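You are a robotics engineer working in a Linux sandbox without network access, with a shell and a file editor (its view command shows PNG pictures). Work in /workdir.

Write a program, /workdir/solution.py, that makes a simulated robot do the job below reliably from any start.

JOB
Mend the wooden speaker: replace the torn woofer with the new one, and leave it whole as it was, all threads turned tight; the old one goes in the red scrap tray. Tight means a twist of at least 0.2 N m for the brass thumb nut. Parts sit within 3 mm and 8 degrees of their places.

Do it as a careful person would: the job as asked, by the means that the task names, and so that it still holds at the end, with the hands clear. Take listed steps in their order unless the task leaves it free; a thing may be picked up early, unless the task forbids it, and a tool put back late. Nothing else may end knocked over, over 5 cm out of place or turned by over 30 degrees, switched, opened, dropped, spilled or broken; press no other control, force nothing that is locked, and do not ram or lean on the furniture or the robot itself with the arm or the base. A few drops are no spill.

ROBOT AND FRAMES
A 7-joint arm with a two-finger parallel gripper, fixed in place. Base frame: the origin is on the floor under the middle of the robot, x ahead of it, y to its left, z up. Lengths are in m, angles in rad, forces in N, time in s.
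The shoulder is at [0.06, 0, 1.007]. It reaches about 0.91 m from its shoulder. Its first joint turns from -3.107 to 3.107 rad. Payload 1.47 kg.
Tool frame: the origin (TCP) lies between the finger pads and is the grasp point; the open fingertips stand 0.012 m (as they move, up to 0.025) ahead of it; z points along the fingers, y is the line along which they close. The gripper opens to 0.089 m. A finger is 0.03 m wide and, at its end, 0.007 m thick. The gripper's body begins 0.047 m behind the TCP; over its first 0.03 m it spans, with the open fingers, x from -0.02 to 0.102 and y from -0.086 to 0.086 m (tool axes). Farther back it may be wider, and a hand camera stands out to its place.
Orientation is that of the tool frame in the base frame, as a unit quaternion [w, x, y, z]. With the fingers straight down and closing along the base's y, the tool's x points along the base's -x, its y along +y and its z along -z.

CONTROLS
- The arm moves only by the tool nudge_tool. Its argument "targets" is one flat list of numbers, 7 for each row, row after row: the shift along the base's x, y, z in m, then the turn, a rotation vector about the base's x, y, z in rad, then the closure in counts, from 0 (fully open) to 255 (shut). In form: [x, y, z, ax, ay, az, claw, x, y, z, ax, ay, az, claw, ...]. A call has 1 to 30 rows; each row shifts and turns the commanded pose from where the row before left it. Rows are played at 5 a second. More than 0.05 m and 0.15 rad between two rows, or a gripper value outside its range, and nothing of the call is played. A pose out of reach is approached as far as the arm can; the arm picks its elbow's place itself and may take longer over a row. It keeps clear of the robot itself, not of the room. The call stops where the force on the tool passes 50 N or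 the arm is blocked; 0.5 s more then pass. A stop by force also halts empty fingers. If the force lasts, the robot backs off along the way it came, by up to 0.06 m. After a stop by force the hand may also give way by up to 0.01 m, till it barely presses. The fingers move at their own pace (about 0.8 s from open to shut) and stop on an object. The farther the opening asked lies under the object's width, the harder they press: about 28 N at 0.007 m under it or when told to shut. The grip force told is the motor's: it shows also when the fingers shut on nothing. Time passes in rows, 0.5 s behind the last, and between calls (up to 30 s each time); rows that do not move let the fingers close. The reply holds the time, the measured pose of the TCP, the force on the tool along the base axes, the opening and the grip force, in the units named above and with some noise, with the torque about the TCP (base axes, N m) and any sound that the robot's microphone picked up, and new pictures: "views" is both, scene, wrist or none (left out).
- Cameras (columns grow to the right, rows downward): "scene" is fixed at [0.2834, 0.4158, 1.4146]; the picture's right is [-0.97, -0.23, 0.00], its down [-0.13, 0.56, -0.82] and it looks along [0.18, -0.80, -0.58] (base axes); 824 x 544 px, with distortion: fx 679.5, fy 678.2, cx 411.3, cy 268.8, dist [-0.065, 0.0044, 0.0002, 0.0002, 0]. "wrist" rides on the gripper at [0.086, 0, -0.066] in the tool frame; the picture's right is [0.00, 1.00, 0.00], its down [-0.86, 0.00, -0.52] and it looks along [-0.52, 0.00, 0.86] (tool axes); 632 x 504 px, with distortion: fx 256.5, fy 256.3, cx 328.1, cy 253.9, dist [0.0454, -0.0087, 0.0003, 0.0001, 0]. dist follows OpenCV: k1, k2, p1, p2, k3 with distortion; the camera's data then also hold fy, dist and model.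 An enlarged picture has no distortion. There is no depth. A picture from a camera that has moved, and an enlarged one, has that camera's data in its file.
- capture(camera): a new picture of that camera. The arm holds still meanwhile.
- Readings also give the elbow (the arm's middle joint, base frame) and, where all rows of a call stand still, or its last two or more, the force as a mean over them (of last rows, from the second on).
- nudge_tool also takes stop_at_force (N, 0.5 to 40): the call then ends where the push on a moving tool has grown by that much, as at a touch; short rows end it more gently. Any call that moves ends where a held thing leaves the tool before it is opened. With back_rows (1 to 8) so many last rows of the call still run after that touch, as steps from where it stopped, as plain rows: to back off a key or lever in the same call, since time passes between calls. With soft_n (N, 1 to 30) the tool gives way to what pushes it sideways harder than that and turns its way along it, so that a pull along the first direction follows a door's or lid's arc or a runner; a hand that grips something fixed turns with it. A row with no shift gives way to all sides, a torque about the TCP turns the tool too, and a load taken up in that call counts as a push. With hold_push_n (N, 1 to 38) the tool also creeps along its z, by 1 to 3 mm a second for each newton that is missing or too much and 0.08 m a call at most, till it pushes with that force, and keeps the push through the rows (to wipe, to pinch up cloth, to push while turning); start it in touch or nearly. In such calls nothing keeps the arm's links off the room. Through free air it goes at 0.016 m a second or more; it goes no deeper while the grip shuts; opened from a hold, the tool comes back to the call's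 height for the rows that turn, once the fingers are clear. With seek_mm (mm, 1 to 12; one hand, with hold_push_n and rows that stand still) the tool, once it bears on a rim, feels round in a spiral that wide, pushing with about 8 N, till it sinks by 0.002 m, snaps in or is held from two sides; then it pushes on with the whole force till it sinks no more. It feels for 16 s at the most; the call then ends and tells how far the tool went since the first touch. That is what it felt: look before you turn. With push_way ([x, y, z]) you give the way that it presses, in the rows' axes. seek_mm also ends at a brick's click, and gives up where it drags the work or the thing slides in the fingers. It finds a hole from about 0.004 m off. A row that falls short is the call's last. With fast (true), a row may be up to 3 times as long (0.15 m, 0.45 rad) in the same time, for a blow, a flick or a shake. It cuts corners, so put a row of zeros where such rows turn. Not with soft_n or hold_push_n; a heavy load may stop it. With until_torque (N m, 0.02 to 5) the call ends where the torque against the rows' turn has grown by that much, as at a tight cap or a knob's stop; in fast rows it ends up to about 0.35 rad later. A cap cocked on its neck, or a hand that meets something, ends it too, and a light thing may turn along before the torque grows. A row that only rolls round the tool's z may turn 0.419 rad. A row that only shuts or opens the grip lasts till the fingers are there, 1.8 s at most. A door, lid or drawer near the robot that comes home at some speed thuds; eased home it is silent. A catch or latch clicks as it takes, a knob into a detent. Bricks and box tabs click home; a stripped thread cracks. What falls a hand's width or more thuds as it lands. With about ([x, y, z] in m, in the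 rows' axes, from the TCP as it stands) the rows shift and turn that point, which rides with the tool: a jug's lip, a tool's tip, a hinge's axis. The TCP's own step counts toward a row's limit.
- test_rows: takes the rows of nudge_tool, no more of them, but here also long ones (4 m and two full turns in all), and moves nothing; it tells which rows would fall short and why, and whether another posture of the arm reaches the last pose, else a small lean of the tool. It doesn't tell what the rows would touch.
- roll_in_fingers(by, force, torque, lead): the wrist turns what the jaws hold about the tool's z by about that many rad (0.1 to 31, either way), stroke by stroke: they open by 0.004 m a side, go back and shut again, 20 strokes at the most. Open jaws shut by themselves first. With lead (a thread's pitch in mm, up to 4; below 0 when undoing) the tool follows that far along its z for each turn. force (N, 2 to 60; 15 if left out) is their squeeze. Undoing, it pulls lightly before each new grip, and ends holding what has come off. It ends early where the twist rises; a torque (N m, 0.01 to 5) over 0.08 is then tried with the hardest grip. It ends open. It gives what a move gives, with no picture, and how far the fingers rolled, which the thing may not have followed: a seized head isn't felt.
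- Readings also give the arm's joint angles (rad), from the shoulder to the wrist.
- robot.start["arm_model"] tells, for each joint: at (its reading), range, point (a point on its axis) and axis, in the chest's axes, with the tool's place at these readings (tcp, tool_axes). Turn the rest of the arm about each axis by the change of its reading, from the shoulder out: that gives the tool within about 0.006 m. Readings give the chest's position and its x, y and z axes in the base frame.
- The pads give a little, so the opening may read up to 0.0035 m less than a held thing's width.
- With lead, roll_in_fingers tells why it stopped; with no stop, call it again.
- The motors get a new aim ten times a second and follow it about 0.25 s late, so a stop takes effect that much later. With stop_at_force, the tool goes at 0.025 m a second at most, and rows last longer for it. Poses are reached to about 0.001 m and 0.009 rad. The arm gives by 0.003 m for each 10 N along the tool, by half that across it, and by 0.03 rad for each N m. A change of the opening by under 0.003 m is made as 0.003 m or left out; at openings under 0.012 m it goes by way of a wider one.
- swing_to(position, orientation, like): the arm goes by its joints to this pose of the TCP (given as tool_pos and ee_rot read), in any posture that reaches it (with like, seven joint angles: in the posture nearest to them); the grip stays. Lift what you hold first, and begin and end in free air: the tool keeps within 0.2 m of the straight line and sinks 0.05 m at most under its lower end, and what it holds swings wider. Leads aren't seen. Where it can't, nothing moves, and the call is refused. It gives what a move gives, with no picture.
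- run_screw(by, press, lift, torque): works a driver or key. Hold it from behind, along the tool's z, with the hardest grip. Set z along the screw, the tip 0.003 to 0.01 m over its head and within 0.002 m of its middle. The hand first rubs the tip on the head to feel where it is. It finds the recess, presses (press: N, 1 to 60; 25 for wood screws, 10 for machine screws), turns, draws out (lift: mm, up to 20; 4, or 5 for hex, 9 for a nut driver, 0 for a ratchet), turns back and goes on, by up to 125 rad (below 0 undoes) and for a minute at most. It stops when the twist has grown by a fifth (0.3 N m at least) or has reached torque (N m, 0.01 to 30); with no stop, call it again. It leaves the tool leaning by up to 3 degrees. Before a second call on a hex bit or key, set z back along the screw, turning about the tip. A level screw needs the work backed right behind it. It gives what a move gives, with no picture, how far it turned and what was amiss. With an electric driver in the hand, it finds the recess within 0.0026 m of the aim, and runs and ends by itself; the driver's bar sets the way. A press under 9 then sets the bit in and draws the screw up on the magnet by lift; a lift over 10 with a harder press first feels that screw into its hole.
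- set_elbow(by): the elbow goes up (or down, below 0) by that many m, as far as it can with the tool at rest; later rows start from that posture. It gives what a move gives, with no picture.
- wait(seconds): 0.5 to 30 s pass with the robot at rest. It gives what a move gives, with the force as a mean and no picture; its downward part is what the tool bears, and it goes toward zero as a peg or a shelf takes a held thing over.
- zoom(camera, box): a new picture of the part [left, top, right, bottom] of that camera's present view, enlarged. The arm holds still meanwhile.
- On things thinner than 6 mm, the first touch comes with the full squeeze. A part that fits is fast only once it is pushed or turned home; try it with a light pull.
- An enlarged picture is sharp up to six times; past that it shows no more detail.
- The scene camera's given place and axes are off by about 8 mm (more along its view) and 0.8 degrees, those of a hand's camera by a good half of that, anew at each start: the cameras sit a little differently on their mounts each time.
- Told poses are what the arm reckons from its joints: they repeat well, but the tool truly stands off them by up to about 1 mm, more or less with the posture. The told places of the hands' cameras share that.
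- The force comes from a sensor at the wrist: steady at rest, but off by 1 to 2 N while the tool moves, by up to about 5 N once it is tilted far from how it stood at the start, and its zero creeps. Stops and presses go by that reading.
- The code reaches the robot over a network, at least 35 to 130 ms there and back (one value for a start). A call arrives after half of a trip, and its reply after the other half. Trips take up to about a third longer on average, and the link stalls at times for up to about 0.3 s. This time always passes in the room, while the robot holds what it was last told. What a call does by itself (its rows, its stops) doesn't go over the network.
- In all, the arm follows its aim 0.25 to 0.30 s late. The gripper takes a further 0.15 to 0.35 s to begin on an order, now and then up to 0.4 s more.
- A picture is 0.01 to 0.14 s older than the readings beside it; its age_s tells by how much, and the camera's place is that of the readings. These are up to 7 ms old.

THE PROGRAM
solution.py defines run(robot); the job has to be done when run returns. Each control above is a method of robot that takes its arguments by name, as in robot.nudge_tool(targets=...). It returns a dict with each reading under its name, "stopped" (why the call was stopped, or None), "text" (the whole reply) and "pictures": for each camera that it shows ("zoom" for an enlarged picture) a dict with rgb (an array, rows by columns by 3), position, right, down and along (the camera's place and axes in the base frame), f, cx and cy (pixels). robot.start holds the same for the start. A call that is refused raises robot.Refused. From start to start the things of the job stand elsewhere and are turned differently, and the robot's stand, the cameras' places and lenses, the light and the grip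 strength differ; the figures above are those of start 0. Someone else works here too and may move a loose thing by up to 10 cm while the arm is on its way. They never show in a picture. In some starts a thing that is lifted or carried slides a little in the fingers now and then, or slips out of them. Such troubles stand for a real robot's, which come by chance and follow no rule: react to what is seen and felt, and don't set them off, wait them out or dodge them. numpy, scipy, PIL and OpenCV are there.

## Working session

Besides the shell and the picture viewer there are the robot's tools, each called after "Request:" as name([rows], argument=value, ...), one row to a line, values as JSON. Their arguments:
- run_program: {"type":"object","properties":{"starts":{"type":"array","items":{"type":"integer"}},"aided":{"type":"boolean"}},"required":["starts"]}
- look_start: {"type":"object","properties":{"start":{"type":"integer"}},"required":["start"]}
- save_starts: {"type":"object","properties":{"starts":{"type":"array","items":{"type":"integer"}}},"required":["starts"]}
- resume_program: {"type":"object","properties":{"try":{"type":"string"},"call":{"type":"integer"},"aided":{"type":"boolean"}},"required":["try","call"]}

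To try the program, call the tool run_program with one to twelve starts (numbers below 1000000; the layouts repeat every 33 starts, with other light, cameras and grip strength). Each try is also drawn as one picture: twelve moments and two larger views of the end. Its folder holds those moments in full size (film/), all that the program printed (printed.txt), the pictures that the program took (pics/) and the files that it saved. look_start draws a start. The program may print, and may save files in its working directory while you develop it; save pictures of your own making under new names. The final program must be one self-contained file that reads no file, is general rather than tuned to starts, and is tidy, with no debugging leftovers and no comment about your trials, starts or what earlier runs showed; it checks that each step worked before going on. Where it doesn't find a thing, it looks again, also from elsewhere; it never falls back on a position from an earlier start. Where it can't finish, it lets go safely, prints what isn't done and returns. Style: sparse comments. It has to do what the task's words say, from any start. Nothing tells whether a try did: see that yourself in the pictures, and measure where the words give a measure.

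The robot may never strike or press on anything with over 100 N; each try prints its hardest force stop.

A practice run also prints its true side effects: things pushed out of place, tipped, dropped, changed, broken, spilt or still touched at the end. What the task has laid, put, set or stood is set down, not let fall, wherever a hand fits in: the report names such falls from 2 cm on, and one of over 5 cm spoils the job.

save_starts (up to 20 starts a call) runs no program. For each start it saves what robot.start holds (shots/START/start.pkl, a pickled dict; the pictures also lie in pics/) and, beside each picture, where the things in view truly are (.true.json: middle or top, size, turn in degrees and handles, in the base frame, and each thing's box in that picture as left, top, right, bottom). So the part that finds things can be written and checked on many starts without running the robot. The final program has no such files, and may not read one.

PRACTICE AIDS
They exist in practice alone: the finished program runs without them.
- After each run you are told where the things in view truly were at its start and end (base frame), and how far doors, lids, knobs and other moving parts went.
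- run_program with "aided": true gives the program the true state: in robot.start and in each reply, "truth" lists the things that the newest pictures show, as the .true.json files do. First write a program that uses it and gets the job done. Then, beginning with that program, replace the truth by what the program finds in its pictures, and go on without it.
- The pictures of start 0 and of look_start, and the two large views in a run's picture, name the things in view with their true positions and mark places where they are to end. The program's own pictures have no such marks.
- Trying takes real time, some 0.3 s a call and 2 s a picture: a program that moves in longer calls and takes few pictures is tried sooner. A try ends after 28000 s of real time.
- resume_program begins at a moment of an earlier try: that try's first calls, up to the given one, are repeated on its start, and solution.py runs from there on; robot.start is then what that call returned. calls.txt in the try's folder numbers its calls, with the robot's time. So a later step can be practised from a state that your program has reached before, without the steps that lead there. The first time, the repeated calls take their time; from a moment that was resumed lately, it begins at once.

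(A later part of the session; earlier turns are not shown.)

View /workdir/runs/019_start31/film.png

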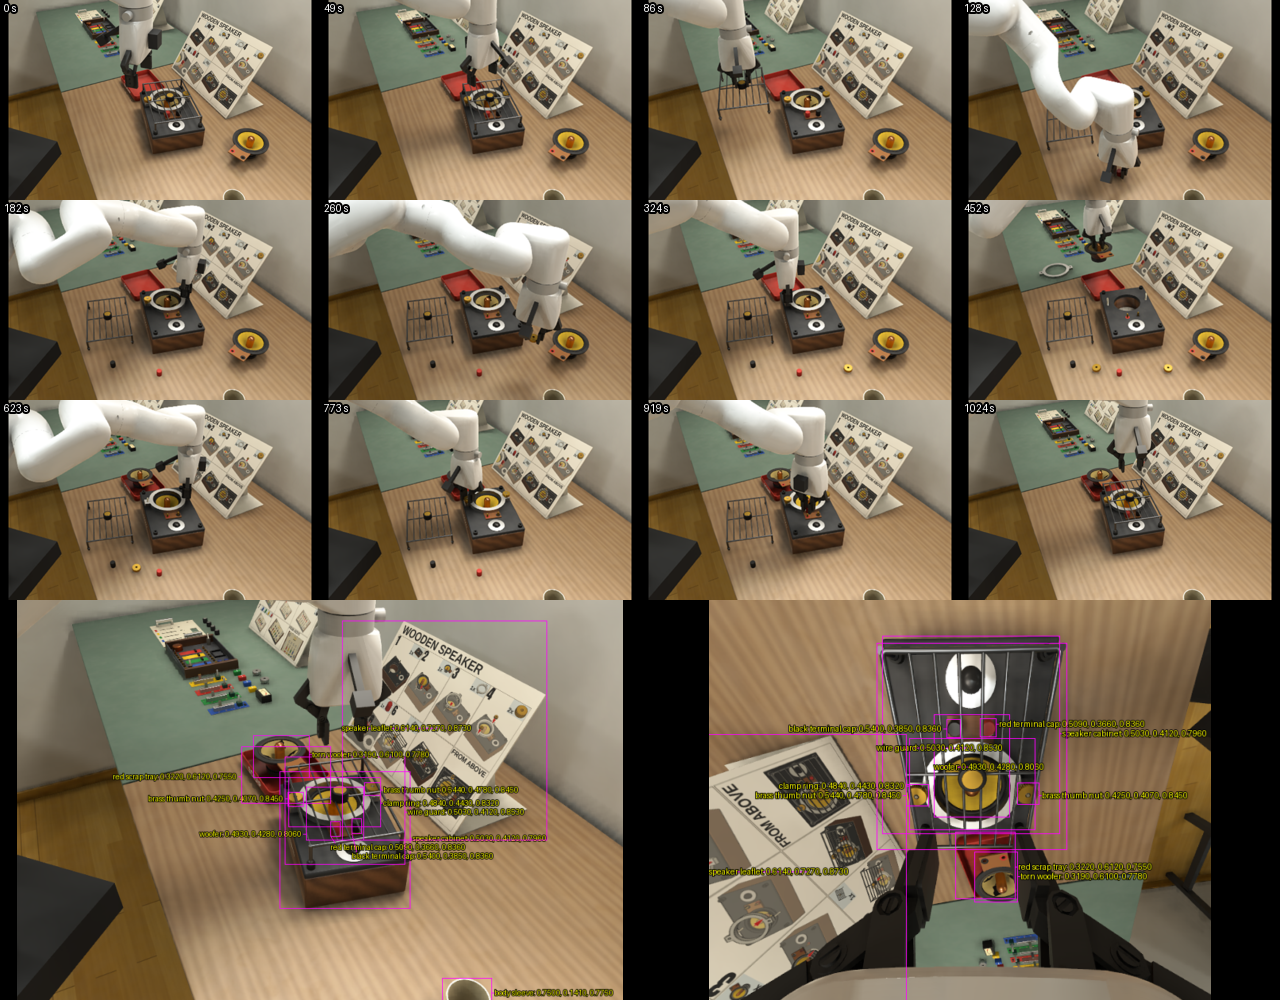

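```bash
cd /workdir && ls && wc -l src/*.py && cat src/a_core.py src/b_parts.py src/c_view.py
```

```text
__pycache__
base.py
body.py
build.sh
cal1.pkl
dv.py
found.pkl
geo.py
lay.py
lg.sh
m.png
m2.png
m_scene.png
mont.py
pics
runs
shots
show.py
solution.py
src
src_017
start0
t1.py
t10.py
t11.py
t12.py
t13.py
t14.py
t15.py
t16.py
t17.py
t18.py
t19.py
t2.py
t3.py
t4.py
t5.py
t6.py
t7.py
t8.py
t9.py
vis.py
x4.pkl
x_survey.py
  126 src/a_core.py
  103 src/b_parts.py
  146 src/c_view.py
  149 src/d_arm.py
  164 src/e_eye.py
   85 src/f_bench.py
  573 src/g_job.py
   79 src/z_dev.py
 1425 total
"""Replace the torn woofer of the wooden speaker and put the speaker together again."""
from dataclasses import dataclass, replace

import cv2
import numpy as np
from scipy import ndimage
from scipy.optimize import least_squares
from scipy.spatial.transform import Rotation

TABLE = 0.74
SHOULDER = np.array([0.06, 0.0, 1.007])
MM = 0.001
SIDES = (1, -1)


class Unfinished(Exception):
    """The job cannot go on."""


class Retry(Exception):
    """A step went wrong in a way that a fresh look and a fresh grip may mend."""


# ---------------------------------------------------------------- frames

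def wrap(angle):
    return (angle + np.pi) % (2 * np.pi) - np.pi


def frame(shift=(0, 0, 0), turn=(0, 0, 0)):
    T = np.eye(4)
    T[:3, :3] = Rotation.from_rotvec(turn).as_matrix()
    T[:3, 3] = shift
    return T


def frames(x):
    T = np.tile(np.eye(4), (len(x), 1, 1))
    T[:, :3, :3], T[:, :3, 3] = Rotation.from_rotvec(x[:, 3:]).as_matrix(), x[:, :3]
    return T


def level(x, y, z, yaw=0.0):
    return frame((x, y, z), (0, 0, yaw))


def raised(T, dz):
    return frame((0, 0, dz)) @ T


def moved_to(T, position):
    return frame(np.asarray(position) - T[:3, 3]) @ T


def inv(T):
    return np.linalg.inv(T)


def apply(T, points):
    return np.asarray(points, float) @ T[:3, :3].T + T[:3, 3]


def turn_of(T):
    return Rotation.from_matrix(T[:3, :3]).as_rotvec()


def yaw_of(T):
    return np.arctan2(T[1, 0], T[0, 0])


def tilt_of(T):
    return np.arccos(min(1.0, abs(T[2, 2])))


def gap(A, B):
    return np.linalg.norm(A[:2, 3] - B[:2, 3])


def bearing(p):
    return np.arctan2(p[..., 1] - SHOULDER[1], p[..., 0] - SHOULDER[0])


def radius(p):
    return np.hypot(p[..., 0] - SHOULDER[0], p[..., 1] - SHOULDER[1])


def polar(r, angle, z):
    return np.array([SHOULDER[0] + r * np.cos(angle), SHOULDER[1] + r * np.sin(angle), z])


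def hand(position, yaw, lean=0.0):
    """Tool pose with the fingers down, x along yaw, and the tips swung towards x by lean."""
    return level(*position, yaw) @ frame(turn=(np.pi, 0, 0)) @ frame(turn=(0, lean, 0))


# ---------------------------------------------------------------- shapes
# A shape is an array of edge points: place (3), direction (3), the signed radius for the
# outline of a round rod, and a flag for edges that show only on the side facing the camera.

def circle(x, y, z, r, n, front=False):
    a = (np.arange(n) + 0.5) / n * 2 * np.pi
    return np.stack([x + r * np.cos(a), y + r * np.sin(a), z + 0 * a,
                     -np.sin(a), np.cos(a), 0 * a, 0 * a, front + 0 * a], 1)


def line(p, q, n, r=0.0):
    p, q = np.array(p, float), np.array(q, float)
    places = p + (np.arange(n)[:, None] + 0.5) / n * (q - p)
    return np.hstack([places, np.tile([*(q - p) / np.linalg.norm(q - p), r, 0], (n, 1))])


def rod(p, q, n, r):
    return np.vstack([line(p, q, n, r), line(p, q, n, -r)])


def oblong(a, b, z, corner, n):
    return join(*[line((corner - a, s * b, z), (a - corner, s * b, z), n) for s in SIDES],
                *[line((s * a, corner - b, z), (s * a, b - corner, z), int(n * b / a)) for s in SIDES])


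def join(*shapes):
    return np.vstack(shapes)


def placed(T, shape):
    return np.hstack([apply(T, shape[:, :3]), shape[:, 3:6] @ T[:3, :3].T, shape[:, 6:]])


# ---------------------------------------------------------------- the speaker's parts
# Each part's frame lies at the middle of its foot; the cabinet's x points to the tweeter.

BORE = -0.036
STUD = 0.069
POST = (0.042, 0.018)
TWEETER = (0.086, 0, 0.084)
PITCH = 1 * MM


@dataclass(eq=False)
class Part:
    name: str
    shape: np.ndarray
    rings: tuple                # centre and radii of the circles that it is first found by
    repeat: float               # the turn after which it looks the same, 0 if it is round
    size: tuple                 # half length, half width and height
    grip: tuple = (0, 0, 0)     # where the TCP goes
    yaws: tuple = (0, np.pi)    # the ways the hand may face on it, best first
    width: float = 0.0
    opening: float = 0.0
    seat: np.ndarray = None     # its place in the cabinet
    mesh: float = 0.0           # how far over its seat it meets its posts, studs or sockets
    push: float = 0.0           # the force that takes it home
    colour: str = ""
    pose: np.ndarray = None     # where it was last seen
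    spot: np.ndarray = None     # where it is laid aside

    def alike(self, T):
        """The poses in which it looks as it does at T."""
        return [T @ level(0, 0, 0, yaw) for yaw in np.arange(0, 6.28, self.repeat or np.pi / 12)]

    def grips(self):
        """Tool poses in the part's frame; the hand leans only as far as it has to."""
        for size in np.arange(0, 1.1 if self.name.endswith("woofer") else 0.45, 0.05):
            for lean in {size, -size}:
                corner = 0.025 * (np.cos(lean) - 1) + 0.014 * abs(np.sin(lean))
                for yaw in self.yaws:
                    yield level(*self.grip, yaw) @ hand((-0.014 * np.sin(lean), 0, corner), 0, lean)


def apart(part, A, B):
    """How far the part's points lie from each other in two poses, at the most."""
    return np.linalg.norm(apply(A, part.shape[:, :3]) - apply(B, part.shape[:, :3]), axis=1).max()


def cabinet_part():
    shape = join(circle(*TWEETER, 0.026, 48), circle(*TWEETER, 0.0123, 20), oblong(0.12, 0.085, 0.081, 0.02, 16))
    return Part("cabinet", shape, (TWEETER, (0.026, 0.0123)), 2 * np.pi, (0.12, 0.085, 0.113))


def tray_part():
    shape = join(oblong(0.0875, 0.07, 0.03, 0.018, 14), oblong(0.0845, 0.067, 0.03, 0.018, 14))
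    return Part("scrap tray", shape, ((0, 0, 0.02), ()), np.pi, (0.088, 0.07, 0.074))


def guard_part():
    wires = [rod((-0.1, y, 0.0415), (0.1, y, 0.0415), 14, 0.0012) for y in np.linspace(-0.05, 0.05, 6)]
    bars = [join(rod((-0.1, s * 0.072, 0.0412), (0.1, s * 0.072, 0.0412), 18, 0.0023),
                 rod((s * 0.107, -0.064, 0.0412), (s * 0.107, 0.064, 0.0412), 18, 0.0023),
                 rod((0, s * 0.02, 0.0407), (0, s * 0.066, 0.0407), 6, 0.0019)) for s in SIDES]
    legs = [rod((a * 0.107, b * 0.072, 0.016), (a * 0.107, b * 0.072, 0.032), 3, 0.0025)
            for a in SIDES for b in SIDES]
    return Part("wire guard", join(*wires, *bars, *legs, circle(0, 0, 0.057, 0.011, 36)),
                ((0, 0, 0.057), (0.011,)), np.pi, (0.112, 0.077, 0.057), grip=(0, 0, 0.069),
                width=0.0296, opening=0.046, seat=level(0, 0, 0.083), mesh=0.009, push=26)


def cap_part(colour, side):
    shape = join(circle(0, 0, 0.0194, 0.007, 30), circle(0, 0, 0, 0.008, 30, front=True),
                 rod((0, 0, 0.001), (0, 0, 0.012), 4, 0.0079))
    return Part(colour + " cap", shape, ((0, 0, 0.0194), (0.0072,)), 0, (0.008, 0.008, 0.02),
                grip=(0.004, 0, 0.032), width=0.016, opening=0.022, seat=level(POST[0], side * POST[1], 0.086),
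                mesh=0.012, push=20, colour=colour)


def nut_part(side):
    shape = join(circle(0, 0, 0.014, 0.0123, 40), circle(0, 0, 0.014, 0.0033, 16))
    return Part("thumb nut", shape, ((0, 0, 0.014), (0.0123, 0.0033)), 0, (0.013, 0.013, 0.014),
                grip=(0, 0, 0.0285), width=0.0255, opening=0.038, seat=level(BORE, side * STUD, 0.098),
                mesh=0.015, colour="brass")


def ring_part():
    outer = circle(0, 0, 0.012, 0.0636, 90)
    ears = [join(circle(0, s * STUD, 0.012, 0.0036, 12), line((-0.01, s * 0.08, 0.012), (0.01, s * 0.08, 0.012), 8),
                 *[line((x, s * 0.065, 0.012), (x, s * 0.078, 0.012), 7) for x in (-0.012, 0.012)]) for s in SIDES]
    return Part("clamp ring", join(outer[abs(outer[:, 0]) > 0.014], circle(0, 0, 0.012, 0.0497, 70), *ears),
                ((0, 0, 0.012), (0.0636, 0.0497)), np.pi, (0.064, 0.08, 0.012), grip=(-0.0555, 0, 0.0275),
                yaws=(np.pi / 2, -np.pi / 2), width=0.016, opening=0.028, seat=level(BORE, 0, 0.086),
                mesh=0.027, push=5)


def woofer_part(name):
    tab = [join(circle(0.078, s * POST[1], 0.054, 0.0072, 16), circle(0.078, s * POST[1], 0.054, 0.0036, 10),
                line((0.056, s * 0.027, 0.054), (0.087, s * 0.027, 0.054), 10)) for s in SIDES]
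    shape = join(circle(0, 0, 0.0523, 0.04, 70), circle(0, 0, 0.054, 0.056, 70), *tab,
                 line((0.089, -0.025, 0.054), (0.089, 0.025, 0.054), 14))
    return Part(name, shape, ((0, 0, 0.053), (0.04, 0.056)), 2 * np.pi, (0.089, 0.056, 0.069), grip=(0, 0, 0.071),
                yaws=tuple(sorted(np.arange(-12, 12) * np.pi / 12, key=abs)), width=0.022, opening=0.04,
                seat=level(BORE, 0, 0.032), mesh=0.05, push=6)

# ---------------------------------------------------------------- pictures

def gripper_blocks(opening):
    """Corners of convex blocks, in the tool frame, that cover the fingers and the gripper's body."""
    y, tip = opening / 2, finger_length(opening) + 0.001
    levels = [[(tip, 0.016, y, y + 0.009), (tip - 0.042, 0.016, y, y + 0.014)],
              [(tip - 0.036, 0.016, y, y + 0.02), (tip - 0.058, 0.02, y - 0.006, y + 0.032),
               (-0.05, 0.022, 0.0, y + 0.04)]]
    fingers = [[(s * x, side * b, z) for z, x, *across in block for b in across for s in SIDES]
               for block in levels for side in SIDES]
    body = [(x, s * 0.06, z) for x in (-0.04, 0.026) for s in SIDES for z in (-0.046, -0.07)]
    return [*fingers, body]


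def finger_length(opening):
    return np.interp(opening, (0.03, 0.045, 0.07, 0.089), (0.025, 0.0235, 0.019, 0.012))


class View:
    """A picture of the hand's camera with the tool pose it was taken from."""

    def __init__(self, picture, tool, opening, mount):
        self.tool = tool
        self.rgb = np.ascontiguousarray(picture["rgb"], np.uint8)
        self.focal = np.array([picture["f"], picture.get("fy", picture["f"])], float)
        self.centre = np.array([picture["cx"], picture["cy"]], float)
        self.dist = np.array(picture.get("dist", np.zeros(5)), float)
        self.size = np.array(self.rgb.shape[1::-1])
        self.tone = cv2.GaussianBlur((self.rgb / np.float32(255)) ** np.float32(0.7), (0, 0), 0.9)
        slope = np.linalg.norm(self.tone[1:, ::3] - self.tone[:-1, ::3], axis=2)
        self.grain = max(float(np.percentile(slope, 40)), 0.002)
        self.fields = {}
        self.opening = opening
        self.mask(mount)

    def mask(self, mount):
        self.clear = np.zeros(self.rgb.shape[:2], np.uint8)
        self.clear[3:-3, 3:-3] = 1
        for block in gripper_blocks(self.opening):
            corners = apply(inv(mount), block)
            u = corners[:, :2] / np.maximum(corners[:, 2:], 0.004) * self.focal + self.centre
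            cv2.fillConvexPoly(self.clear, cv2.convexHull(u.astype(np.int32)), 0)

    def pixels(self, points):
        depth = np.maximum(points[..., 2], 1e-4)
        x, y = points[..., 0] / depth, points[..., 1] / depth
        k1, k2, p1, p2, _ = self.dist
        rr = x * x + y * y
        gain = 1 + rr * (k1 + rr * k2)
        u = np.stack([x * gain + 2 * p1 * x * y + p2 * (rr + 2 * x * x),
                      y * gain + 2 * p2 * x * y + p1 * (rr + 2 * y * y)], -1)
        return np.where((rr < 3)[..., None], u * self.focal + self.centre, -1000.0)

    def outline(self, shape, T):
        """Pixels, normals and pixels per metre of a shape; T (or a stack) leads into the camera."""
        turn = np.swapaxes(T[..., :3, :3], -1, -2)
        points = shape[:, :3] @ turn + T[..., None, :3, 3]
        ways = shape[:, 3:6] @ turn
        if shape[:, 6].any():
            side = np.cross(ways, points)
            points = points + side * shape[:, 6:7] / (np.linalg.norm(side, axis=-1, keepdims=True) + 1e-9)
        u = self.pixels(points)
        along = self.pixels(points + 1e-4 * ways) - u
        along /= np.linalg.norm(along, axis=-1, keepdims=True) + 1e-12
        return u, along[..., ::-1] * (-1, 1), self.focal[0] / np.maximum(points[..., 2], 0.02)

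    def shown(self, shape, T, u):
        """Which points of a shape are in the picture, clear of the gripper and not turned away."""
        outward = np.cross(shape[:, 3:6], (0, 0, 1))
        eye = -np.einsum("...ji,...j->...i", T[..., :3, :3], T[..., :3, 3])
        facing = ((eye[..., None, :] - shape[:, :3]) * outward).sum(-1) > 0
        return (facing | (shape[:, 7] == 0)) & (self.sample(self.clear, u) > 0)

    def sample(self, image, u):
        flat = u.reshape(-1, u.shape[-2], 2).astype(np.float32)
        values = cv2.remap(image, flat[..., 0], flat[..., 1], cv2.INTER_LINEAR)
        return values.reshape(u.shape[:-1] + image.shape[2:])

    def edges(self, shape, T, span):
        """The edge next to each point of the shape, sought within span metres along its normal."""
        u, normal, scale = self.outline(shape, T)
        width = np.clip(span * scale, 1.5, 40)[:, None]
        steps = np.arange(-np.ceil(width.max()) - 1, np.ceil(width.max()) + 1.1, 0.5)
        track = u[:, None] + steps[:, None] * normal[:, None]
        along = (normal[:, ::-1] * (1, -1))[:, None]
        profile = sum(self.sample(self.tone, track + k * along) for k in (-2, -1, 0, 1, 2)) / 5
        slope = np.linalg.norm(profile[:, 2:] - profile[:, :-2], axis=2)
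        before, here, after, steps = slope[:, :-2], slope[:, 1:-1], slope[:, 2:], steps[2:-2]
        peak = (here >= before) & (here > after) & (here > 1.5 * self.grain) & (abs(steps) <= width)
        peak &= (self.sample(self.clear, track[:, 2:-2]) > 0) & self.shown(shape, T, u)[:, None]
        best = np.argmax(peak * np.sqrt(here) * np.exp(-(steps / width) ** 2), 1)
        pick = np.arange(len(best)), best
        bend = np.minimum(before[pick] - 2 * here[pick] + after[pick], -1e-9)
        offset = steps[best] + np.clip(0.25 * (before[pick] - after[pick]) / bend, -0.5, 0.5)
        return u + offset[:, None] * normal, normal, scale, peak[pick]

    def match(self, shape, T, blur=0):
        """How well the picture's edges run along the part of the shape that shows, up to 1."""
        if blur not in self.fields:
            field = edge_field(self.tone, self.grain)
            self.fields[blur] = cv2.GaussianBlur(field, (0, 0), blur) if blur else field
        u, normal, _ = self.outline(shape, T)
        field, shown = self.sample(self.fields[blur], u), self.shown(shape, T, u)
        nx, ny = normal[..., 0], normal[..., 1]
        agreement = field[..., 0] * (nx * nx - ny * ny) + field[..., 1] * 2 * nx * ny
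        return (agreement * shown).sum(-1) / (0.75 * shown.sum(-1) + 0.25 * len(shape))


def edge_field(tone, grain):
    """Edge directions as doubled angles, of length near 1 on the crest of a clear edge."""
    gx = cv2.Sobel(tone, cv2.CV_32F, 1, 0, scale=0.125)
    gy = cv2.Sobel(tone, cv2.CV_32F, 0, 1, scale=0.125)
    xx, yy, xy = (gx * gx).sum(2), (gy * gy).sum(2), (gx * gy).sum(2)
    power = xx + yy
    norm = 0.5 * power + 0.5 * cv2.dilate(power, np.ones((5, 5), np.uint8)) + (2 * grain) ** 2
    return np.dstack([(xx - yy) / norm, 2 * xy / norm]).astype(np.float32)


def fit(sights, start, sigma, spans):
    """Robust least squares on edge distances. sights: (view, shape, params -> pose in camera)."""
    start, sigma = np.array(start, float), np.array(sigma, float)
    x = start.copy()
    for span in spans:
        found = [view.edges(shape, pose(x), span) for view, shape, pose in sights]

        def misses(x):
            return np.concatenate([
                (((view.outline(shape, pose(x))[0] - u) * normal).sum(1) / scale)[ok]
                for (view, shape, pose), (u, normal, scale, ok) in zip(sights, found)])

        pixel = np.concatenate([1 / scale[ok] for _, _, scale, ok in found])
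        if len(pixel) < 8:
            break
        slack = np.maximum(span / 4, 0.6 * pixel)
        miss = misses(x)
        J = np.stack([(misses(x + 1e-5 * e) - miss) / 1e-5 for e in np.eye(len(x))], 1)
        step = np.zeros(len(x))
        for _ in range(8):
            left = (miss + J @ step) / slack
            weight = 1 / (2 * slack * (1 + left ** 2)) ** 2
            step = -np.linalg.solve((J.T * weight) @ J + np.diag(sigma ** -2),
                                    (J.T * weight) @ miss + (x - start) / sigma ** 2)
        x = x + step
    return x
```

```bash
cd /workdir && cat src/d_arm.py src/e_eye.py
```

```text
# ---------------------------------------------------------------- the arm

FULL_OPENING = 0.089
REACH = 0.642
ROLL_LIMIT = 2.7


def stretch(T):
    """How far the arm has to stretch from the shoulder for this tool pose."""
    wrist = T[..., :3, 3] - 0.247 * T[..., :3, 2] - SHOULDER
    along = (wrist * T[..., :3, 2]).sum(-1)
    return np.hypot(along, np.sqrt(np.maximum((wrist ** 2).sum(-1) - along ** 2, 0)) - 0.076)


def within_reach(T):
    while stretch(T) > REACH + 0.003 and radius(T[:3, 3]) > 0.3:
        T = moved_to(T, polar(radius(T[:3, 3]) - 0.002, bearing(T[:3, 3]), T[2, 3]))
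    return T


def heading(T):
    return np.arctan2(T[..., 0, 1], -T[..., 1, 1])


def roll_of(T):
    """About the angle of the arm's last joint."""
    return wrap(bearing(T[..., :3, 3]) - heading(T))


def workable(T, lift):
    """Whether the hand can stand at T and go straight up from there."""
    lean = np.hypot(T[..., 0, 2], T[..., 1, 2])
    return ((np.maximum(stretch(T), stretch(raised(T, lift))) < REACH) & (abs(roll_of(T)) < ROLL_LIMIT)
            & (radius(T[..., :3, 3]) > 0.3 + 0.3 * lean))


def between(A, B, share):
    return moved_to(frame(turn=share * turn_of(B @ inv(A))) @ A, A[:3, 3] + share * (B[:3, 3] - A[:3, 3]))


def straight(A, B, step):
    length, turn = np.linalg.norm(B[:3, 3] - A[:3, 3]), np.linalg.norm(turn_of(B @ inv(A)))
    n = int(max(1, np.ceil(length / step), np.ceil(turn / 0.13)))
    return [between(A, B, k / n) for k in range(1, n + 1)]


def arc(A, B, last_joint):
    """Poses from A to B round the shoulder, with the last joint kept in its range."""
    a, b = (np.array([radius(T[:3, 3]), bearing(T[:3, 3]), T[2, 3], roll_of(T),
                      *turn_of(inv(hand(T[:3, 3], heading(T))) @ T)]) for T in (A, B))
    a[3] = last_joint + wrap(a[3] - last_joint)
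    d = b - a
    length = np.linalg.norm([d[0], d[1] * max(a[0], b[0]), d[2]])
    turn = abs(d[1] - d[3]) + np.linalg.norm(d[4:])
    n = int(max(1, np.ceil(length / 0.038), np.ceil(turn / 0.125)))
    steps = [a + d * k / n for k in range(1, n + 1)]
    return [within_reach(hand(polar(*s[:3]), s[1] - s[3]) @ frame(turn=s[4:])) for s in steps]


class Arm:
    def __init__(self, robot):
        self.robot = robot
        self.claw = 0.0
        self.read(robot.start)

    def read(self, reply):
        w, x, y, z = reply["ee_rot"]
        self.tool = frame(reply["tool_pos"], Rotation.from_quat([x, y, z, w]).as_rotvec())
        self.force = np.array(reply["ft_force"])
        self.torque = np.array(reply["torque"])
        self.opening = reply["gripper_width"]
        self.joints = np.array(reply["joint angles"])
        self.stopped = reply["stopped"] or ""
        self.text = reply["text"]
        return not self.stopped

    @property
    def height(self):
        return self.tool[2, 3]

    def play(self, rows, **options):
        """Plays rows of shift and turn; False if the arm was stopped."""
        # The robot rounds each row to four places, so what is left over goes into the next.
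        rows = np.diff(np.round(np.cumsum([np.zeros(6), *rows], 0), 4), axis=0)
        for first in range(0, len(rows), 30):
            targets = [float(v) for row in rows[first:first + 30] for v in (*row, self.claw)]
            if not self.read(self.robot.nudge_tool(targets=targets, **options)):
                return False
        return True

    def follow(self, poses, step=0.045, **options):
        rows, last = [], self.tool
        for pose in poses:
            for T in straight(last, pose, step):
                rows.append([*(T[:3, 3] - last[:3, 3]), *turn_of(T @ inv(last))])
                last = T
        return self.play(rows, **options)

    def move(self, T, step=0.04, **options):
        return self.follow([T], step, **options)

    def rise(self, dz, step=0.02, **options):
        return self.move(within_reach(raised(self.tool, dz)), step, **options)

    def is_at(self, T, distance, angle):
        return (np.linalg.norm((T[:3, 3] - self.tool[:3, 3]) * (1, 1, 0.5)) < distance
                and np.linalg.norm(turn_of(T @ inv(self.tool))) < angle)

    def settle(self, T, distance=0.45 * MM):
        for share in (1.0, 0.7, 0.6, 0.5):
            if self.is_at(T, distance, 0.007):
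                break
            self.move(between(self.tool, T, share), 0.015, stop_at_force=8)
        log('   settled', share, diff(T, self.tool))  #dbg

    def travel(self, T, cruise):
        """Up to the cruising height, across, and gently down to T."""
        up, over = (within_reach(raised(P, max(0, cruise - P[2, 3]))) for P in (self.tool, T))
        if not self.follow([up, up, *arc(up, over, self.joints[6]), over]):
            return False
        if abs(self.joints[4]) > 0.3:
            self.read(self.robot.set_elbow(by=0.2))
        if not self.is_at(over, 0.02, 0.1):
            log('   off course', diff(over, self.tool), self.joints)  #dbg
            if not (self.rise(0.05) and self.swing(within_reach(raised(over, 0.05))) and self.move(over)):
                return False
        return over[2, 3] < T[2, 3] + MM or self.move(within_reach(T), 0.02, stop_at_force=7)

    def swing(self, T):
        x, y, z, w = Rotation.from_matrix(T[:3, :3]).as_quat()
        like = [bearing(T[:3, 3]), 0.0, 0.0, 1.6, 0.0, 1.2, roll_of(T)]
        try:
            return self.read(self.robot.swing_to(position=T[:3, 3].tolist(), orientation=[w, x, y, z],
                                                 like=[float(q) for q in like]))
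        except self.robot.Refused:
            return False

    def set_claw(self, opening):
        """The opening for the moves to come."""
        self.claw = float(np.clip(255 * (1 - opening / FULL_OPENING), 0, 255))

    def grip(self, opening):
        self.set_claw(opening)
        return self.play([np.zeros(6)])

    def rest(self, seconds=0.5):
        return self.read(self.robot.wait(seconds=seconds))


# ---------------------------------------------------------------- finding things

def colour_of(rgb):
    red, green, blue = np.moveaxis(np.asarray(rgb, float) + 4, -1, 0)
    deep_red = (red > 1.75 * green) & (red > 1.6 * blue) & (green < 1.4 * blue)
    return {"deep red": deep_red,
            "red": deep_red | (red > 1.25 * green) & (green < 1.08 * blue),
            "brass": (green > 1.3 * blue) & (red > 0.95 * green) | (green > 235),
            "black": (red < 1.25 * green) & (green < 1.25 * blue) & (green < 190)}


def best_of(found):
    return max([(None, 0.0), *found], key=lambda pose_and_score: pose_and_score[1])


class Eye:
    """The hand's camera: its place on the gripper, and what its pictures show."""

    def __init__(self, arm):
        self.arm = arm
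        picture = arm.robot.start["pictures"]["wrist"]
        camera = frame(picture["position"])
        camera[:3, :3] = Rotation.from_matrix(
            np.stack([picture["right"], picture["down"], picture["along"]], 1)).as_matrix()
        self.mount = inv(arm.tool) @ camera
        self.lens = View(picture, arm.tool, arm.opening, self.mount)

    def into(self, view, T=np.eye(4)):
        return inv(view.tool @ self.mount) @ T

    def look(self, points=None, margin=0.012):
        """A picture; enlarged round the given points if there are any."""
        arm, box = self.arm, None
        if points is not None:
            near = apply(self.into(arm), points)
            u = self.lens.pixels(near)
            u = u[(u[:, 0] > -999) & (near[:, 2] > 0.02)]
            if len(u):
                pad = margin * self.lens.focal[0] / np.median(near[:, 2])
                low, high = np.maximum(u.min(0) - pad, 0), np.minimum(u.max(0) + pad, self.lens.size)
                share = max(*(high - low) / self.lens.size, 0.2)
                if share < 0.75:
                    size = share * self.lens.size
                    corner = np.clip((low + high - size) / 2, 0, self.lens.size - size)
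                    box = [int(v) for v in (*corner, *corner + size)]
        reply = arm.robot.zoom(camera="wrist", box=box) if box else arm.robot.capture(camera="wrist")
        keep(reply, arm, self.mount)  #dbg
        return View(next(iter(reply["pictures"].values())), arm.tool, arm.opening, self.mount)

    def top_view(self, view, image, centre, span, cell):
        """The picture laid flat on the level of centre: grid points, values, and which are seen."""
        ticks = np.arange(-round(span / cell), round(span / cell) + 1) * cell
        grid = np.dstack([*np.meshgrid(ticks, ticks), np.zeros((len(ticks),) * 2)]) + centre
        u = view.pixels(apply(self.into(view), grid))
        return grid, view.sample(image, u), view.sample(view.clear, u) > 0

    def guesses(self, view, part, centre, span, count):
        """Likely places for the centre of a part's circles, at the height of centre."""
        radii = part.rings[1]
        distance = np.linalg.norm(apply(self.into(view), centre))
        cell = max(0.8 * distance / view.focal[0], min(radii[0] / 14, 2 * MM), span / 400)
        grid, tone, seen = self.top_view(view, view.tone, centre, span + radii[0], cell)
        field = cv2.GaussianBlur(edge_field(tone, view.grain) * seen[..., None], (0, 0), 1.0)
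        half = int(max(radii) / cell) + 2
        x, y = np.meshgrid(*[np.arange(-half, half + 1)] * 2)
        band = sum(np.maximum(0, 1 - abs(np.hypot(x, y) - r / cell)) for r in radii)
        angle = 2 * np.arctan2(y, x)
        votes = sum(cv2.filter2D(field[..., k], -1, band * wave(angle), borderType=cv2.BORDER_CONSTANT)
                    for k, wave in enumerate((np.cos, np.sin)))
        votes[np.linalg.norm(grid - centre, axis=2) > span] = 0
        peaks = (votes == ndimage.maximum_filter(votes, 7)) & (votes > 0)
        return grid[peaks][np.argsort(-votes[peaks])[:count]]

    def refine(self, views, shape, T, sigma, spans):
        """The pose near T that fits the pictures best; sigma: doubt in x, y, z and about them."""
        sights = [(view, shape, lambda x, C=self.into(view, T): C @ frame(x[:3], x[3:])) for view in views]
        x = fit(sights, np.zeros(6), np.maximum(sigma, 1e-6), spans)
        return T @ frame(x[:3], x[3:])

    def score(self, view, part, T):
        return float(view.match(part.shape, self.into(view, T)))

    def has_colour(self, view, part, T):
        inside = join(*[circle(0, 0, z, 0.7 * part.size[0], 16) for z in np.linspace(0, part.size[2], 3)])
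        rgb = view.sample(view.rgb, view.pixels(apply(self.into(view, T), inside[:, :3])))
        return not part.colour or colour_of(rgb)[part.colour].mean() > 0.3

    def track(self, view, part, T, sizes, pivot=None):
        """The pose and score of a part that may have left T by shifts and turns of these sizes."""
        pivot = T if pivot is None else pivot
        random, shifts = np.random.default_rng(0), np.zeros((1, 6))
        pixels = MM * view.focal[0] / np.linalg.norm(self.into(view, T)[:3, 3])
        for spread, blur, kept in ((1, 0.8, 60), (0.3, 0.5, 30), (0.15, 0.3, 15), (0.08, 0.2, 1)):
            shifts = np.repeat(shifts, 3000 // len(shifts), 0)
            shifts += random.uniform(-spread, spread, shifts.shape) * sizes
            poses = pivot @ frames(shifts) @ inv(pivot) @ T
            order = np.argsort(-view.match(part.shape[::1 + len(part.shape) // 150], self.into(view, poses),
                                           round(blur * pixels, 1)))
            shifts = shifts[order[:kept]]
        sigma = np.ravel(np.abs(np.reshape(sizes, (2, 3)) @ (inv(pivot) @ T)[:3, :3])) / 3
        spans = np.array([2, 1, 0.6] if part.repeat else [1, 0.5]) * MM
        stayed, shifted = (self.refine([view], part.shape, P, sigma, spans) for P in (T, poses[order[0]]))
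        scores = self.score(view, part, stayed), self.score(view, part, shifted)
        return (shifted, scores[1]) if scores[1] > scores[0] + 0.04 else (stayed, scores[0])

    def search(self, view, part, near, span, count=6, barred=lambda T: False):
        """The best pose, and its score, of a part standing level at the height of near."""
        middle = np.array(part.rings[0])
        yaws = np.arange(0, part.repeat, 0.03) if part.repeat else [0.0]
        centre = np.array([*near[:2], near[2] + middle[2]])
        best = None, 0.0
        for place in self.guesses(view, part, centre, span + middle[0], count):
            poses = np.array([level(*place, yaw) @ frame(-middle) for yaw in yaws])
            T = poses[np.argmax(view.match(part.shape, self.into(view, poses), 1.0))]
            if barred(T):
                continue
            size = min(part.size[0] / 4, 3 * MM)
            T = self.refine([view], part.shape, T, (4 * MM, 4 * MM, 2 * MM, 0, 0, 0.05 * bool(part.repeat)),
                            (size, size / 2, size / 3))
            score = self.score(view, part, T)
            if score > best[1] and self.has_colour(view, part, T):
                best = T, score
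        return best

    def search_tray(self, view, tray, near, span):
        centre = np.array([*near[:2], TABLE + tray.rings[0][2]])
        grid, rgb, seen = self.top_view(view, view.rgb, centre, span + 0.12, 2 * MM)
        labels, count = ndimage.label(ndimage.binary_closing(colour_of(rgb)["deep red"] & seen, iterations=2))
        sizes = np.bincount(labels.ravel(), minlength=count + 1) * (2 * MM) ** 2
        best = None, 0.0
        for label in np.flatnonzero(sizes[1:] > 0.008) + 1:
            middle, (a, b), angle = cv2.minAreaRect(grid[labels == label][:, :2].astype(np.float32))
            if abs(max(a, b) - 2 * tray.size[0]) > 0.03 or abs(min(a, b) - 2 * tray.size[1]) > 0.03:
                continue
            T = level(*middle, TABLE, np.radians(angle + 90 * (b > a)))
            T = self.refine([view], tray.shape, T, (0.01, 0.01, 2 * MM, 0, 0, 0.1), (8 * MM, 4 * MM, 2 * MM))
            score = self.score(view, tray, T)
            if score > best[1]:
                best = T, score
        return best

    def calibrate(self, shape, sightings):
        """Finds the camera's true place on the hand, and a thing's pose, from several views of it."""
        corners = np.array([(0.1 * a, 0.07 * b, 0.1) for a in SIDES for b in SIDES])
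        seen = [apply(self.into(view, T), corners) for view, T in sightings]
        first = sightings[0][1]
        start = np.array([0] * 6 + [*first[:2, 3], TABLE, yaw_of(first)])
        sigma = np.array([0.01] * 3 + [0.015] * 3 + [0.03, 0.03, 0.2 * MM, 0.1])

        def pose(view):
            return lambda x: inv(view.tool @ self.mount @ frame(x[:3], x[3:6])) @ level(*x[6:])

        def misses(x):
            apart = [apply(pose(view)(x), corners) - points for (view, _), points in zip(sightings, seen)]
            return np.concatenate([np.ravel(apart) / MM, (x - start) / sigma])

        x = least_squares(misses, start, x_scale=sigma, loss="soft_l1").x
        log('calib0', x * 1000, np.abs(misses(x)[:-10]).max())  #dbg
        x = fit([(view, shape, pose(view)) for view, _ in sightings], x, sigma, np.array([2, 1, 0.7, 0.7]) * MM)
        log('calib1', x * 1000)  #dbg
        self.mount = self.mount @ frame(x[:3], x[3:6])
        return level(*x[6:])
```

```bash
cd /workdir && cat src/f_bench.py src/z_dev.py build.sh lg.sh dv.py
```

```text
# ---------------------------------------------------------------- room on the benches

CELL = 5 * MM
HAND_BODY = (-0.04, 0.13, 0.06)
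GREEN_MAT = (-0.333, -0.13)
MARGINS = (0.02, 0.012, 0.006)


def covers(T, points, back, front, side):
    local = apply(inv(level(*T[:3, 3], yaw_of(T))), points)
    return (local[..., 0] > back) & (local[..., 0] < front) & (abs(local[..., 1]) < side)


def footprint(part, T, points, margin):
    return covers(T, points, -part.size[0] - margin, part.size[0] + margin, part.size[1] + margin)


class Bench:
    """A map of the bare bench top, told by its colour, and of how high the rest may stand."""

    def __init__(self, eye, views, tray, things):
        hues = []
        for view in views:
            view.mask(eye.mount)
            self.grid, rgb, seen = eye.top_view(view, cv2.GaussianBlur(view.rgb, (0, 0), 1.2),
                                                np.array([*SHOULDER[:2], TABLE]), 0.95, CELL)
            hue = -np.diff(np.log(rgb + 4.0), axis=2)
            hues.append(np.where((seen & (rgb.max(2) < 246))[..., None], hue, np.inf))
        hues = np.array(hues)
        seen = np.isfinite(hues[..., 0])
        around = footprint(tray, tray.pose, self.grid, 0.05) & ~footprint(tray, tray.pose, self.grid, 0.015)
        wood = np.median(hues[seen & around], 0)
        votes = sum((np.linalg.norm(hues - hue, axis=3) < 0.07).sum(0) for hue in (wood, wood + GREEN_MAT))
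        labels, _ = ndimage.label(ndimage.binary_opening(votes > 0.45 * seen.sum(0), iterations=2))
        self.bare = (labels > 0) & (np.bincount(labels.ravel())[labels] * CELL ** 2 > 0.008)

        cells = np.argwhere(self.bare)[:, ::-1]
        behind = np.zeros(self.bare.shape, np.uint8)
        if len(cells):
            cv2.fillConvexPoly(behind, cv2.convexHull(np.vstack([cells, 4 * cells - 3 * (len(behind) // 2)])), 1)
        lumps = ndimage.binary_opening((behind > 0) & ~self.bare & seen.any(0), iterations=2)
        self.heights = 0.3 * lumps
        for thing in things:
            self.heights[footprint(thing, thing.pose, self.grid, 0.04)] = 0
        self.things = things

    def relief(self, without):
        heights = self.heights.copy()
        for thing in self.things:
            if thing is not without:
                here = footprint(thing, thing.pose, self.grid, 0.005)
                heights[here] = np.maximum(heights[here], thing.size[2])
        return heights

    def bar(self, part, T):
        self.bare &= ~footprint(part, T, self.grid, 0.02)

    def crowding(self, tool, part):
        """The area under the gripper's body on which something may stand too high."""
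        return (covers(tool, self.grid, *HAND_BODY) & (self.relief(part) > tool[2, 3] + 0.043 - TABLE)).sum() * CELL ** 2

    def find_spot(self, part, grip, near, taken, margin):
        """A pose for a part on bare bench, with room for the hand; taken: other parts and their poses."""
        busy = ~self.bare
        for other, T in taken:
            busy |= footprint(other, T, self.grid, 0.012)
        high = self.relief(part) > grip[2, 3] + 0.043
        half, best = len(self.grid) // 2, (np.inf, None)
        patch = self.grid[half - 45:half + 46, half - 45:half + 46] - self.grid[half, half]
        for yaw in np.arange(0, 2 * np.pi, np.pi / 18):
            T = level(0, 0, 0, yaw)
            base = footprint(part, T, patch, margin) | covers(T @ grip, patch, -0.018 - margin, 0.018 + margin,
                                                              part.opening / 2 + 0.012 + margin)
            blocked = sum(cv2.filter2D(np.float32(area), -1, np.float32(kernel))
                          for area, kernel in ((busy, base), (high, covers(T @ grip, patch, *HAND_BODY))))
            places = self.grid[(blocked < 0.5) & (radius(self.grid) < 0.69)]
            tools = np.tile(T @ grip, (len(places), 1, 1))
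            tools[:, :3, 3] += places
            cost = np.linalg.norm(places[:, :2] - near[:2, 3], axis=1) + 0.03 * abs(roll_of(tools) - roll_of(near))
            cost[~workable(tools, 0.1)] = np.inf
            if len(cost) and cost.min() < best[0]:
                best = cost.min(), level(*places[np.argmin(cost)], yaw)
        return best[1]


import pickle, traceback, time
np.set_printoptions(precision=2, suppress=True, linewidth=200)
DEV = dict(calls=0, t=0.0, truth=None, views=[], n=0)
RESUME = None
STOP = None
def log(*a):
    with open('log.txt', 'a') as f: print('%4d %5.0f' % (DEV['calls'], DEV['t']), *a, file=f)
def pp(T):
    return 'none' if T is None else '(%.4f %.4f %.4f y%.1f t%.1f)' % (*T[:3, 3], np.degrees(yaw_of(T)), np.degrees(tilt_of(T)))
def diff(A, B):
    if A is None or B is None: return 'none'
    D = inv(A) @ B
    return '[%.2f %.2f %.2f mm | %.1f %.1f %.1f deg]' % (*D[:3, 3] * 1000, *np.degrees(turn_of(D)))
def brief(arm):
    skip = ('tool_pos','ee_rot','joint angles','elbow','chest','joints allow','t:','ft_force','torque:','gripper_width','finger_force','mean force')
    txt = ' | '.join(l for l in arm.text.split('\n') if not l.startswith(skip))
    txt = txt.replace('the force on the tool changed by as much as was asked; the commanded pose now lies on the row\'s line, as far along as the tool got', 'FORCE')
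    return 'w%.4f F%s T%s j7 %.2f %s' % (arm.opening, arm.force, arm.torque, arm.joints[6], txt)
def truth(part, T):
    key = {'new woofer': 'woofer', 'cabinet': 'speaker cabinet', 'scrap tray': 'red scrap tray', 'red cap': 'red terminal cap', 'black cap': 'black terminal cap', 'thumb nut': 'brass thumb nut'}.get(part.name, part.name)
    L = [x for x in DEV['truth'] or [] if x['name'] == key and 'centre' in x]
    if not L or T is None: return ''
    c = apply(T, (0.0165 if 'woofer' in key else 0, 0, part.size[2] / 2))
    x = min(L, key=lambda x: np.linalg.norm(c - x['centre']))
    return 'true-est %s yaw %.1f tilt %s' % ((x['centre'] - c) * 1000, np.degrees(wrap(np.radians(x['yaw']) - yaw_of(T))), x['tilt'])
def keep(reply, arm, mount):
    P = dict(next(iter(reply['pictures'].values())))
    P['rgb'] = cv2.imencode('.png', np.ascontiguousarray(P['rgb'], np.uint8))[1]
    job = DEV.get('job')
    P.update(tool=arm.tool, opening=arm.opening, mount=mount, call=DEV['calls'], truth=reply.get('truth'),
             held=job.held and job.held.name, hold=job.hold, cabinet=job.cabinet.pose)
    with open('views.pkl', 'ab') as f: pickle.dump(P, f)
class Proxy:
    def __init__(s, robot): s.r = robot; s.start = robot.start; s.Refused = robot.Refused
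    def __getattr__(s, name):
        def call(**k):
            DEV['calls'] += 1
            r = getattr(s.r, name)(**k)
            if 't' in r: DEV['t'] = r['t']
            if r.get('truth'): DEV['truth'] = r['truth']
            st = r.get('stopped') or ''
            heard = [l for l in r['text'].split('\n') if 'heard' in l]
            if heard or (st and 'as much as was asked' not in st): log('   !', name, st[:150], *heard)
            return r
        return call
def parts_of(job): return [job.cabinet, job.tray, job.torn, job.woofer, job.ring, job.guard, *job.nuts, *job.caps]
def save_state(job, k):
    P = parts_of(job)
    S = dict(parts=[(p.pose, p.spot) for p in P], fitted=[P.index(p) for p in job.fitted], mount=job.eye.mount, claw=job.arm.claw,
             bench={a: b for a, b in job.bench.__dict__.items() if a not in ('things', 'grid')} if job.bench else None, calls=DEV['calls'], start=job.arm.robot.start)
    pickle.dump(S, open('state%02d.pkl' % k, 'wb'))
def load_state(robot, path):
    S = pickle.load(open(path, 'rb'))
    robot.start = S['start']; job = Job(robot); P = parts_of(job)
    for p, (pose, spot) in zip(P, S['parts']): p.pose, p.spot = pose, spot
    job.fitted = [P[i] for i in S['fitted']]; job.eye.mount = S['mount']; job.arm.claw = S['claw']
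    job.bench = Bench.__new__(Bench); job.bench.__dict__.update(S['bench']); job.bench.things = [job.cabinet, job.tray, job.woofer]
    job.bench.grid = job.eye.top_view(job.eye.lens, job.eye.lens.rgb, np.array([*SHOULDER[:2], TABLE]), 0.95, CELL)[0]
    DEV['calls'] = S['calls']; job.arm.rest()
    return job
def run(robot):
    robot = Proxy(robot)
    first = 0
    if RESUME: first = RESUME[1]; job = load_state(robot, '/workdir/runs/%s/state%02d.pkl' % RESUME)
    else: job = Job(robot)
    DEV['job'] = job
    try:
        for k, (step, *parts) in enumerate(job.steps()):
            if k < first: continue
            if k: save_state(job, k)
            if STOP is not None and k >= STOP: break
            log('== step', k, step.__name__, *[p.name for p in parts])
            (job.attempt(step, *parts) if hasattr(job, 'attempt') else step(*parts))
        log('== end'); print('done')
    except Exception as e:
        log(traceback.format_exc()); print('FAILED', repr(e))
    if hasattr(job, 'withdraw') and STOP is None: job.withdraw()
#!/bin/bash
# build.sh final | dev [STOP] [run_folder step]
cd /workdir
if [ "$1" = final ]; then cat src/[a-y]_*.py | grep -v '#dbg$' > solution.py
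else cat src/[a-z]_*.py > solution.py
  [ -n "$2" ] && sed -i "s/^STOP = None/STOP = $2/" solution.py
  [ -n "$3" ] && sed -i "s/^RESUME = None/RESUME = ('$3', $4)/" solution.py
fi
python -m py_compile solution.py && wc -l solution.py
#!/bin/bash
# lg.sh run from_step [to_step] : condensed log
f=runs/$1/log.txt
sed -n "/== step $2 /,/== step ${3:-99} /p" $f | grep -v 'settled\|^  File\|^    \S\|  stroke\|~~~' | sed 's/stopped in row \([0-9]*\): FORCE/F\1/; s/ T\[[^]]*\]//; s/  */ /g' | cut -c1-${W:-190}
import glob,pickle,os
log=lambda *a: None
keep=log
exec(''.join(open(f).read() for f in sorted(glob.glob('/workdir/src/[a-y]_*.py'))))
np.set_printoptions(precision=4,suppress=True,linewidth=170)
def load(n): return pickle.load(open(glob.glob(f'/workdir/runs/{n}*/log.pkl')[0],'rb'))
def oldview(P,w=.089,m=None):
    T=np.eye(4); T[:3,:3]=P['tR']; T[:3,3]=P['tp']; return View(P,T,w,M1 if m is None else m)
def draw(v,shape,T,col=(0,255,0),im=None,g=1):
    im=((v.rgb/255.)**g*255).astype(np.uint8) if im is None else im
    for u in v.outline(shape,T)[0]:
        if abs(u).max()<3000: cv2.circle(im,tuple(int(k) for k in np.round(u*16)),12,col,-1,cv2.LINE_AA,4)
    return im
def sheet(ims,cols,name='m.png',sc=1):
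    ims=[cv2.resize(i,None,fx=sc,fy=sc,interpolation=cv2.INTER_AREA) for i in ims] if sc!=1 else ims
    h=max(i.shape[0] for i in ims); w=max(i.shape[1] for i in ims); rows=(len(ims)+cols-1)//cols
    W=np.zeros((rows*h,cols*w,3),np.uint8)
    for k,i in enumerate(ims): W[k//cols*h:k//cols*h+i.shape[0],k%cols*w:k%cols*w+i.shape[1]]=i
    cv2.imwrite('/workdir/'+name,W[...,::-1])
M0=np.eye(4); c_,s_=np.cos(np.radians(31.1)),np.sin(np.radians(31.1)); M0[:3,:3]=np.array([[0,1,0],[-c_,0,-s_],[-s_,0,c_]]).T; M0[:3,3]=[.0864,0,-.067]

M1,CAB1=pickle.load(open('/workdir/cal1.pkl','rb'))
import json,types,time
def truth0(s):
    T={}
    for f in glob.glob(f'/workdir/shots/{s}/pics/*.true.json'):
        for x in json.load(open(f))['things']: T[x['name']]=x
    return T
def survey(s):
    D=pickle.load(open(glob.glob(f'/workdir/runs/01[234]_start{s}/survey.pkl')[0],'rb'))
    arm=Arm(types.SimpleNamespace(start=D['start'])); eye=Eye(arm)
    return eye,[View(P,P['tool'],.089,eye.mount) for P in D['views']]
def views(run):
    out=[]
    with open(glob.glob(f'/workdir/runs/{run}/views.pkl')[0],'rb') as f:
        while True:
            try: P=pickle.load(f)
            except EOFError: return out
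            P['rgb']=cv2.imdecode(P['rgb'],1); v=View(P,P['tool'],P['opening'],P['mount']); v.P=P; out.append(v)
def mkeye(mount,lens=None):
    e=Eye.__new__(Eye); e.mount=mount.copy(); e.lens=lens; return e
```

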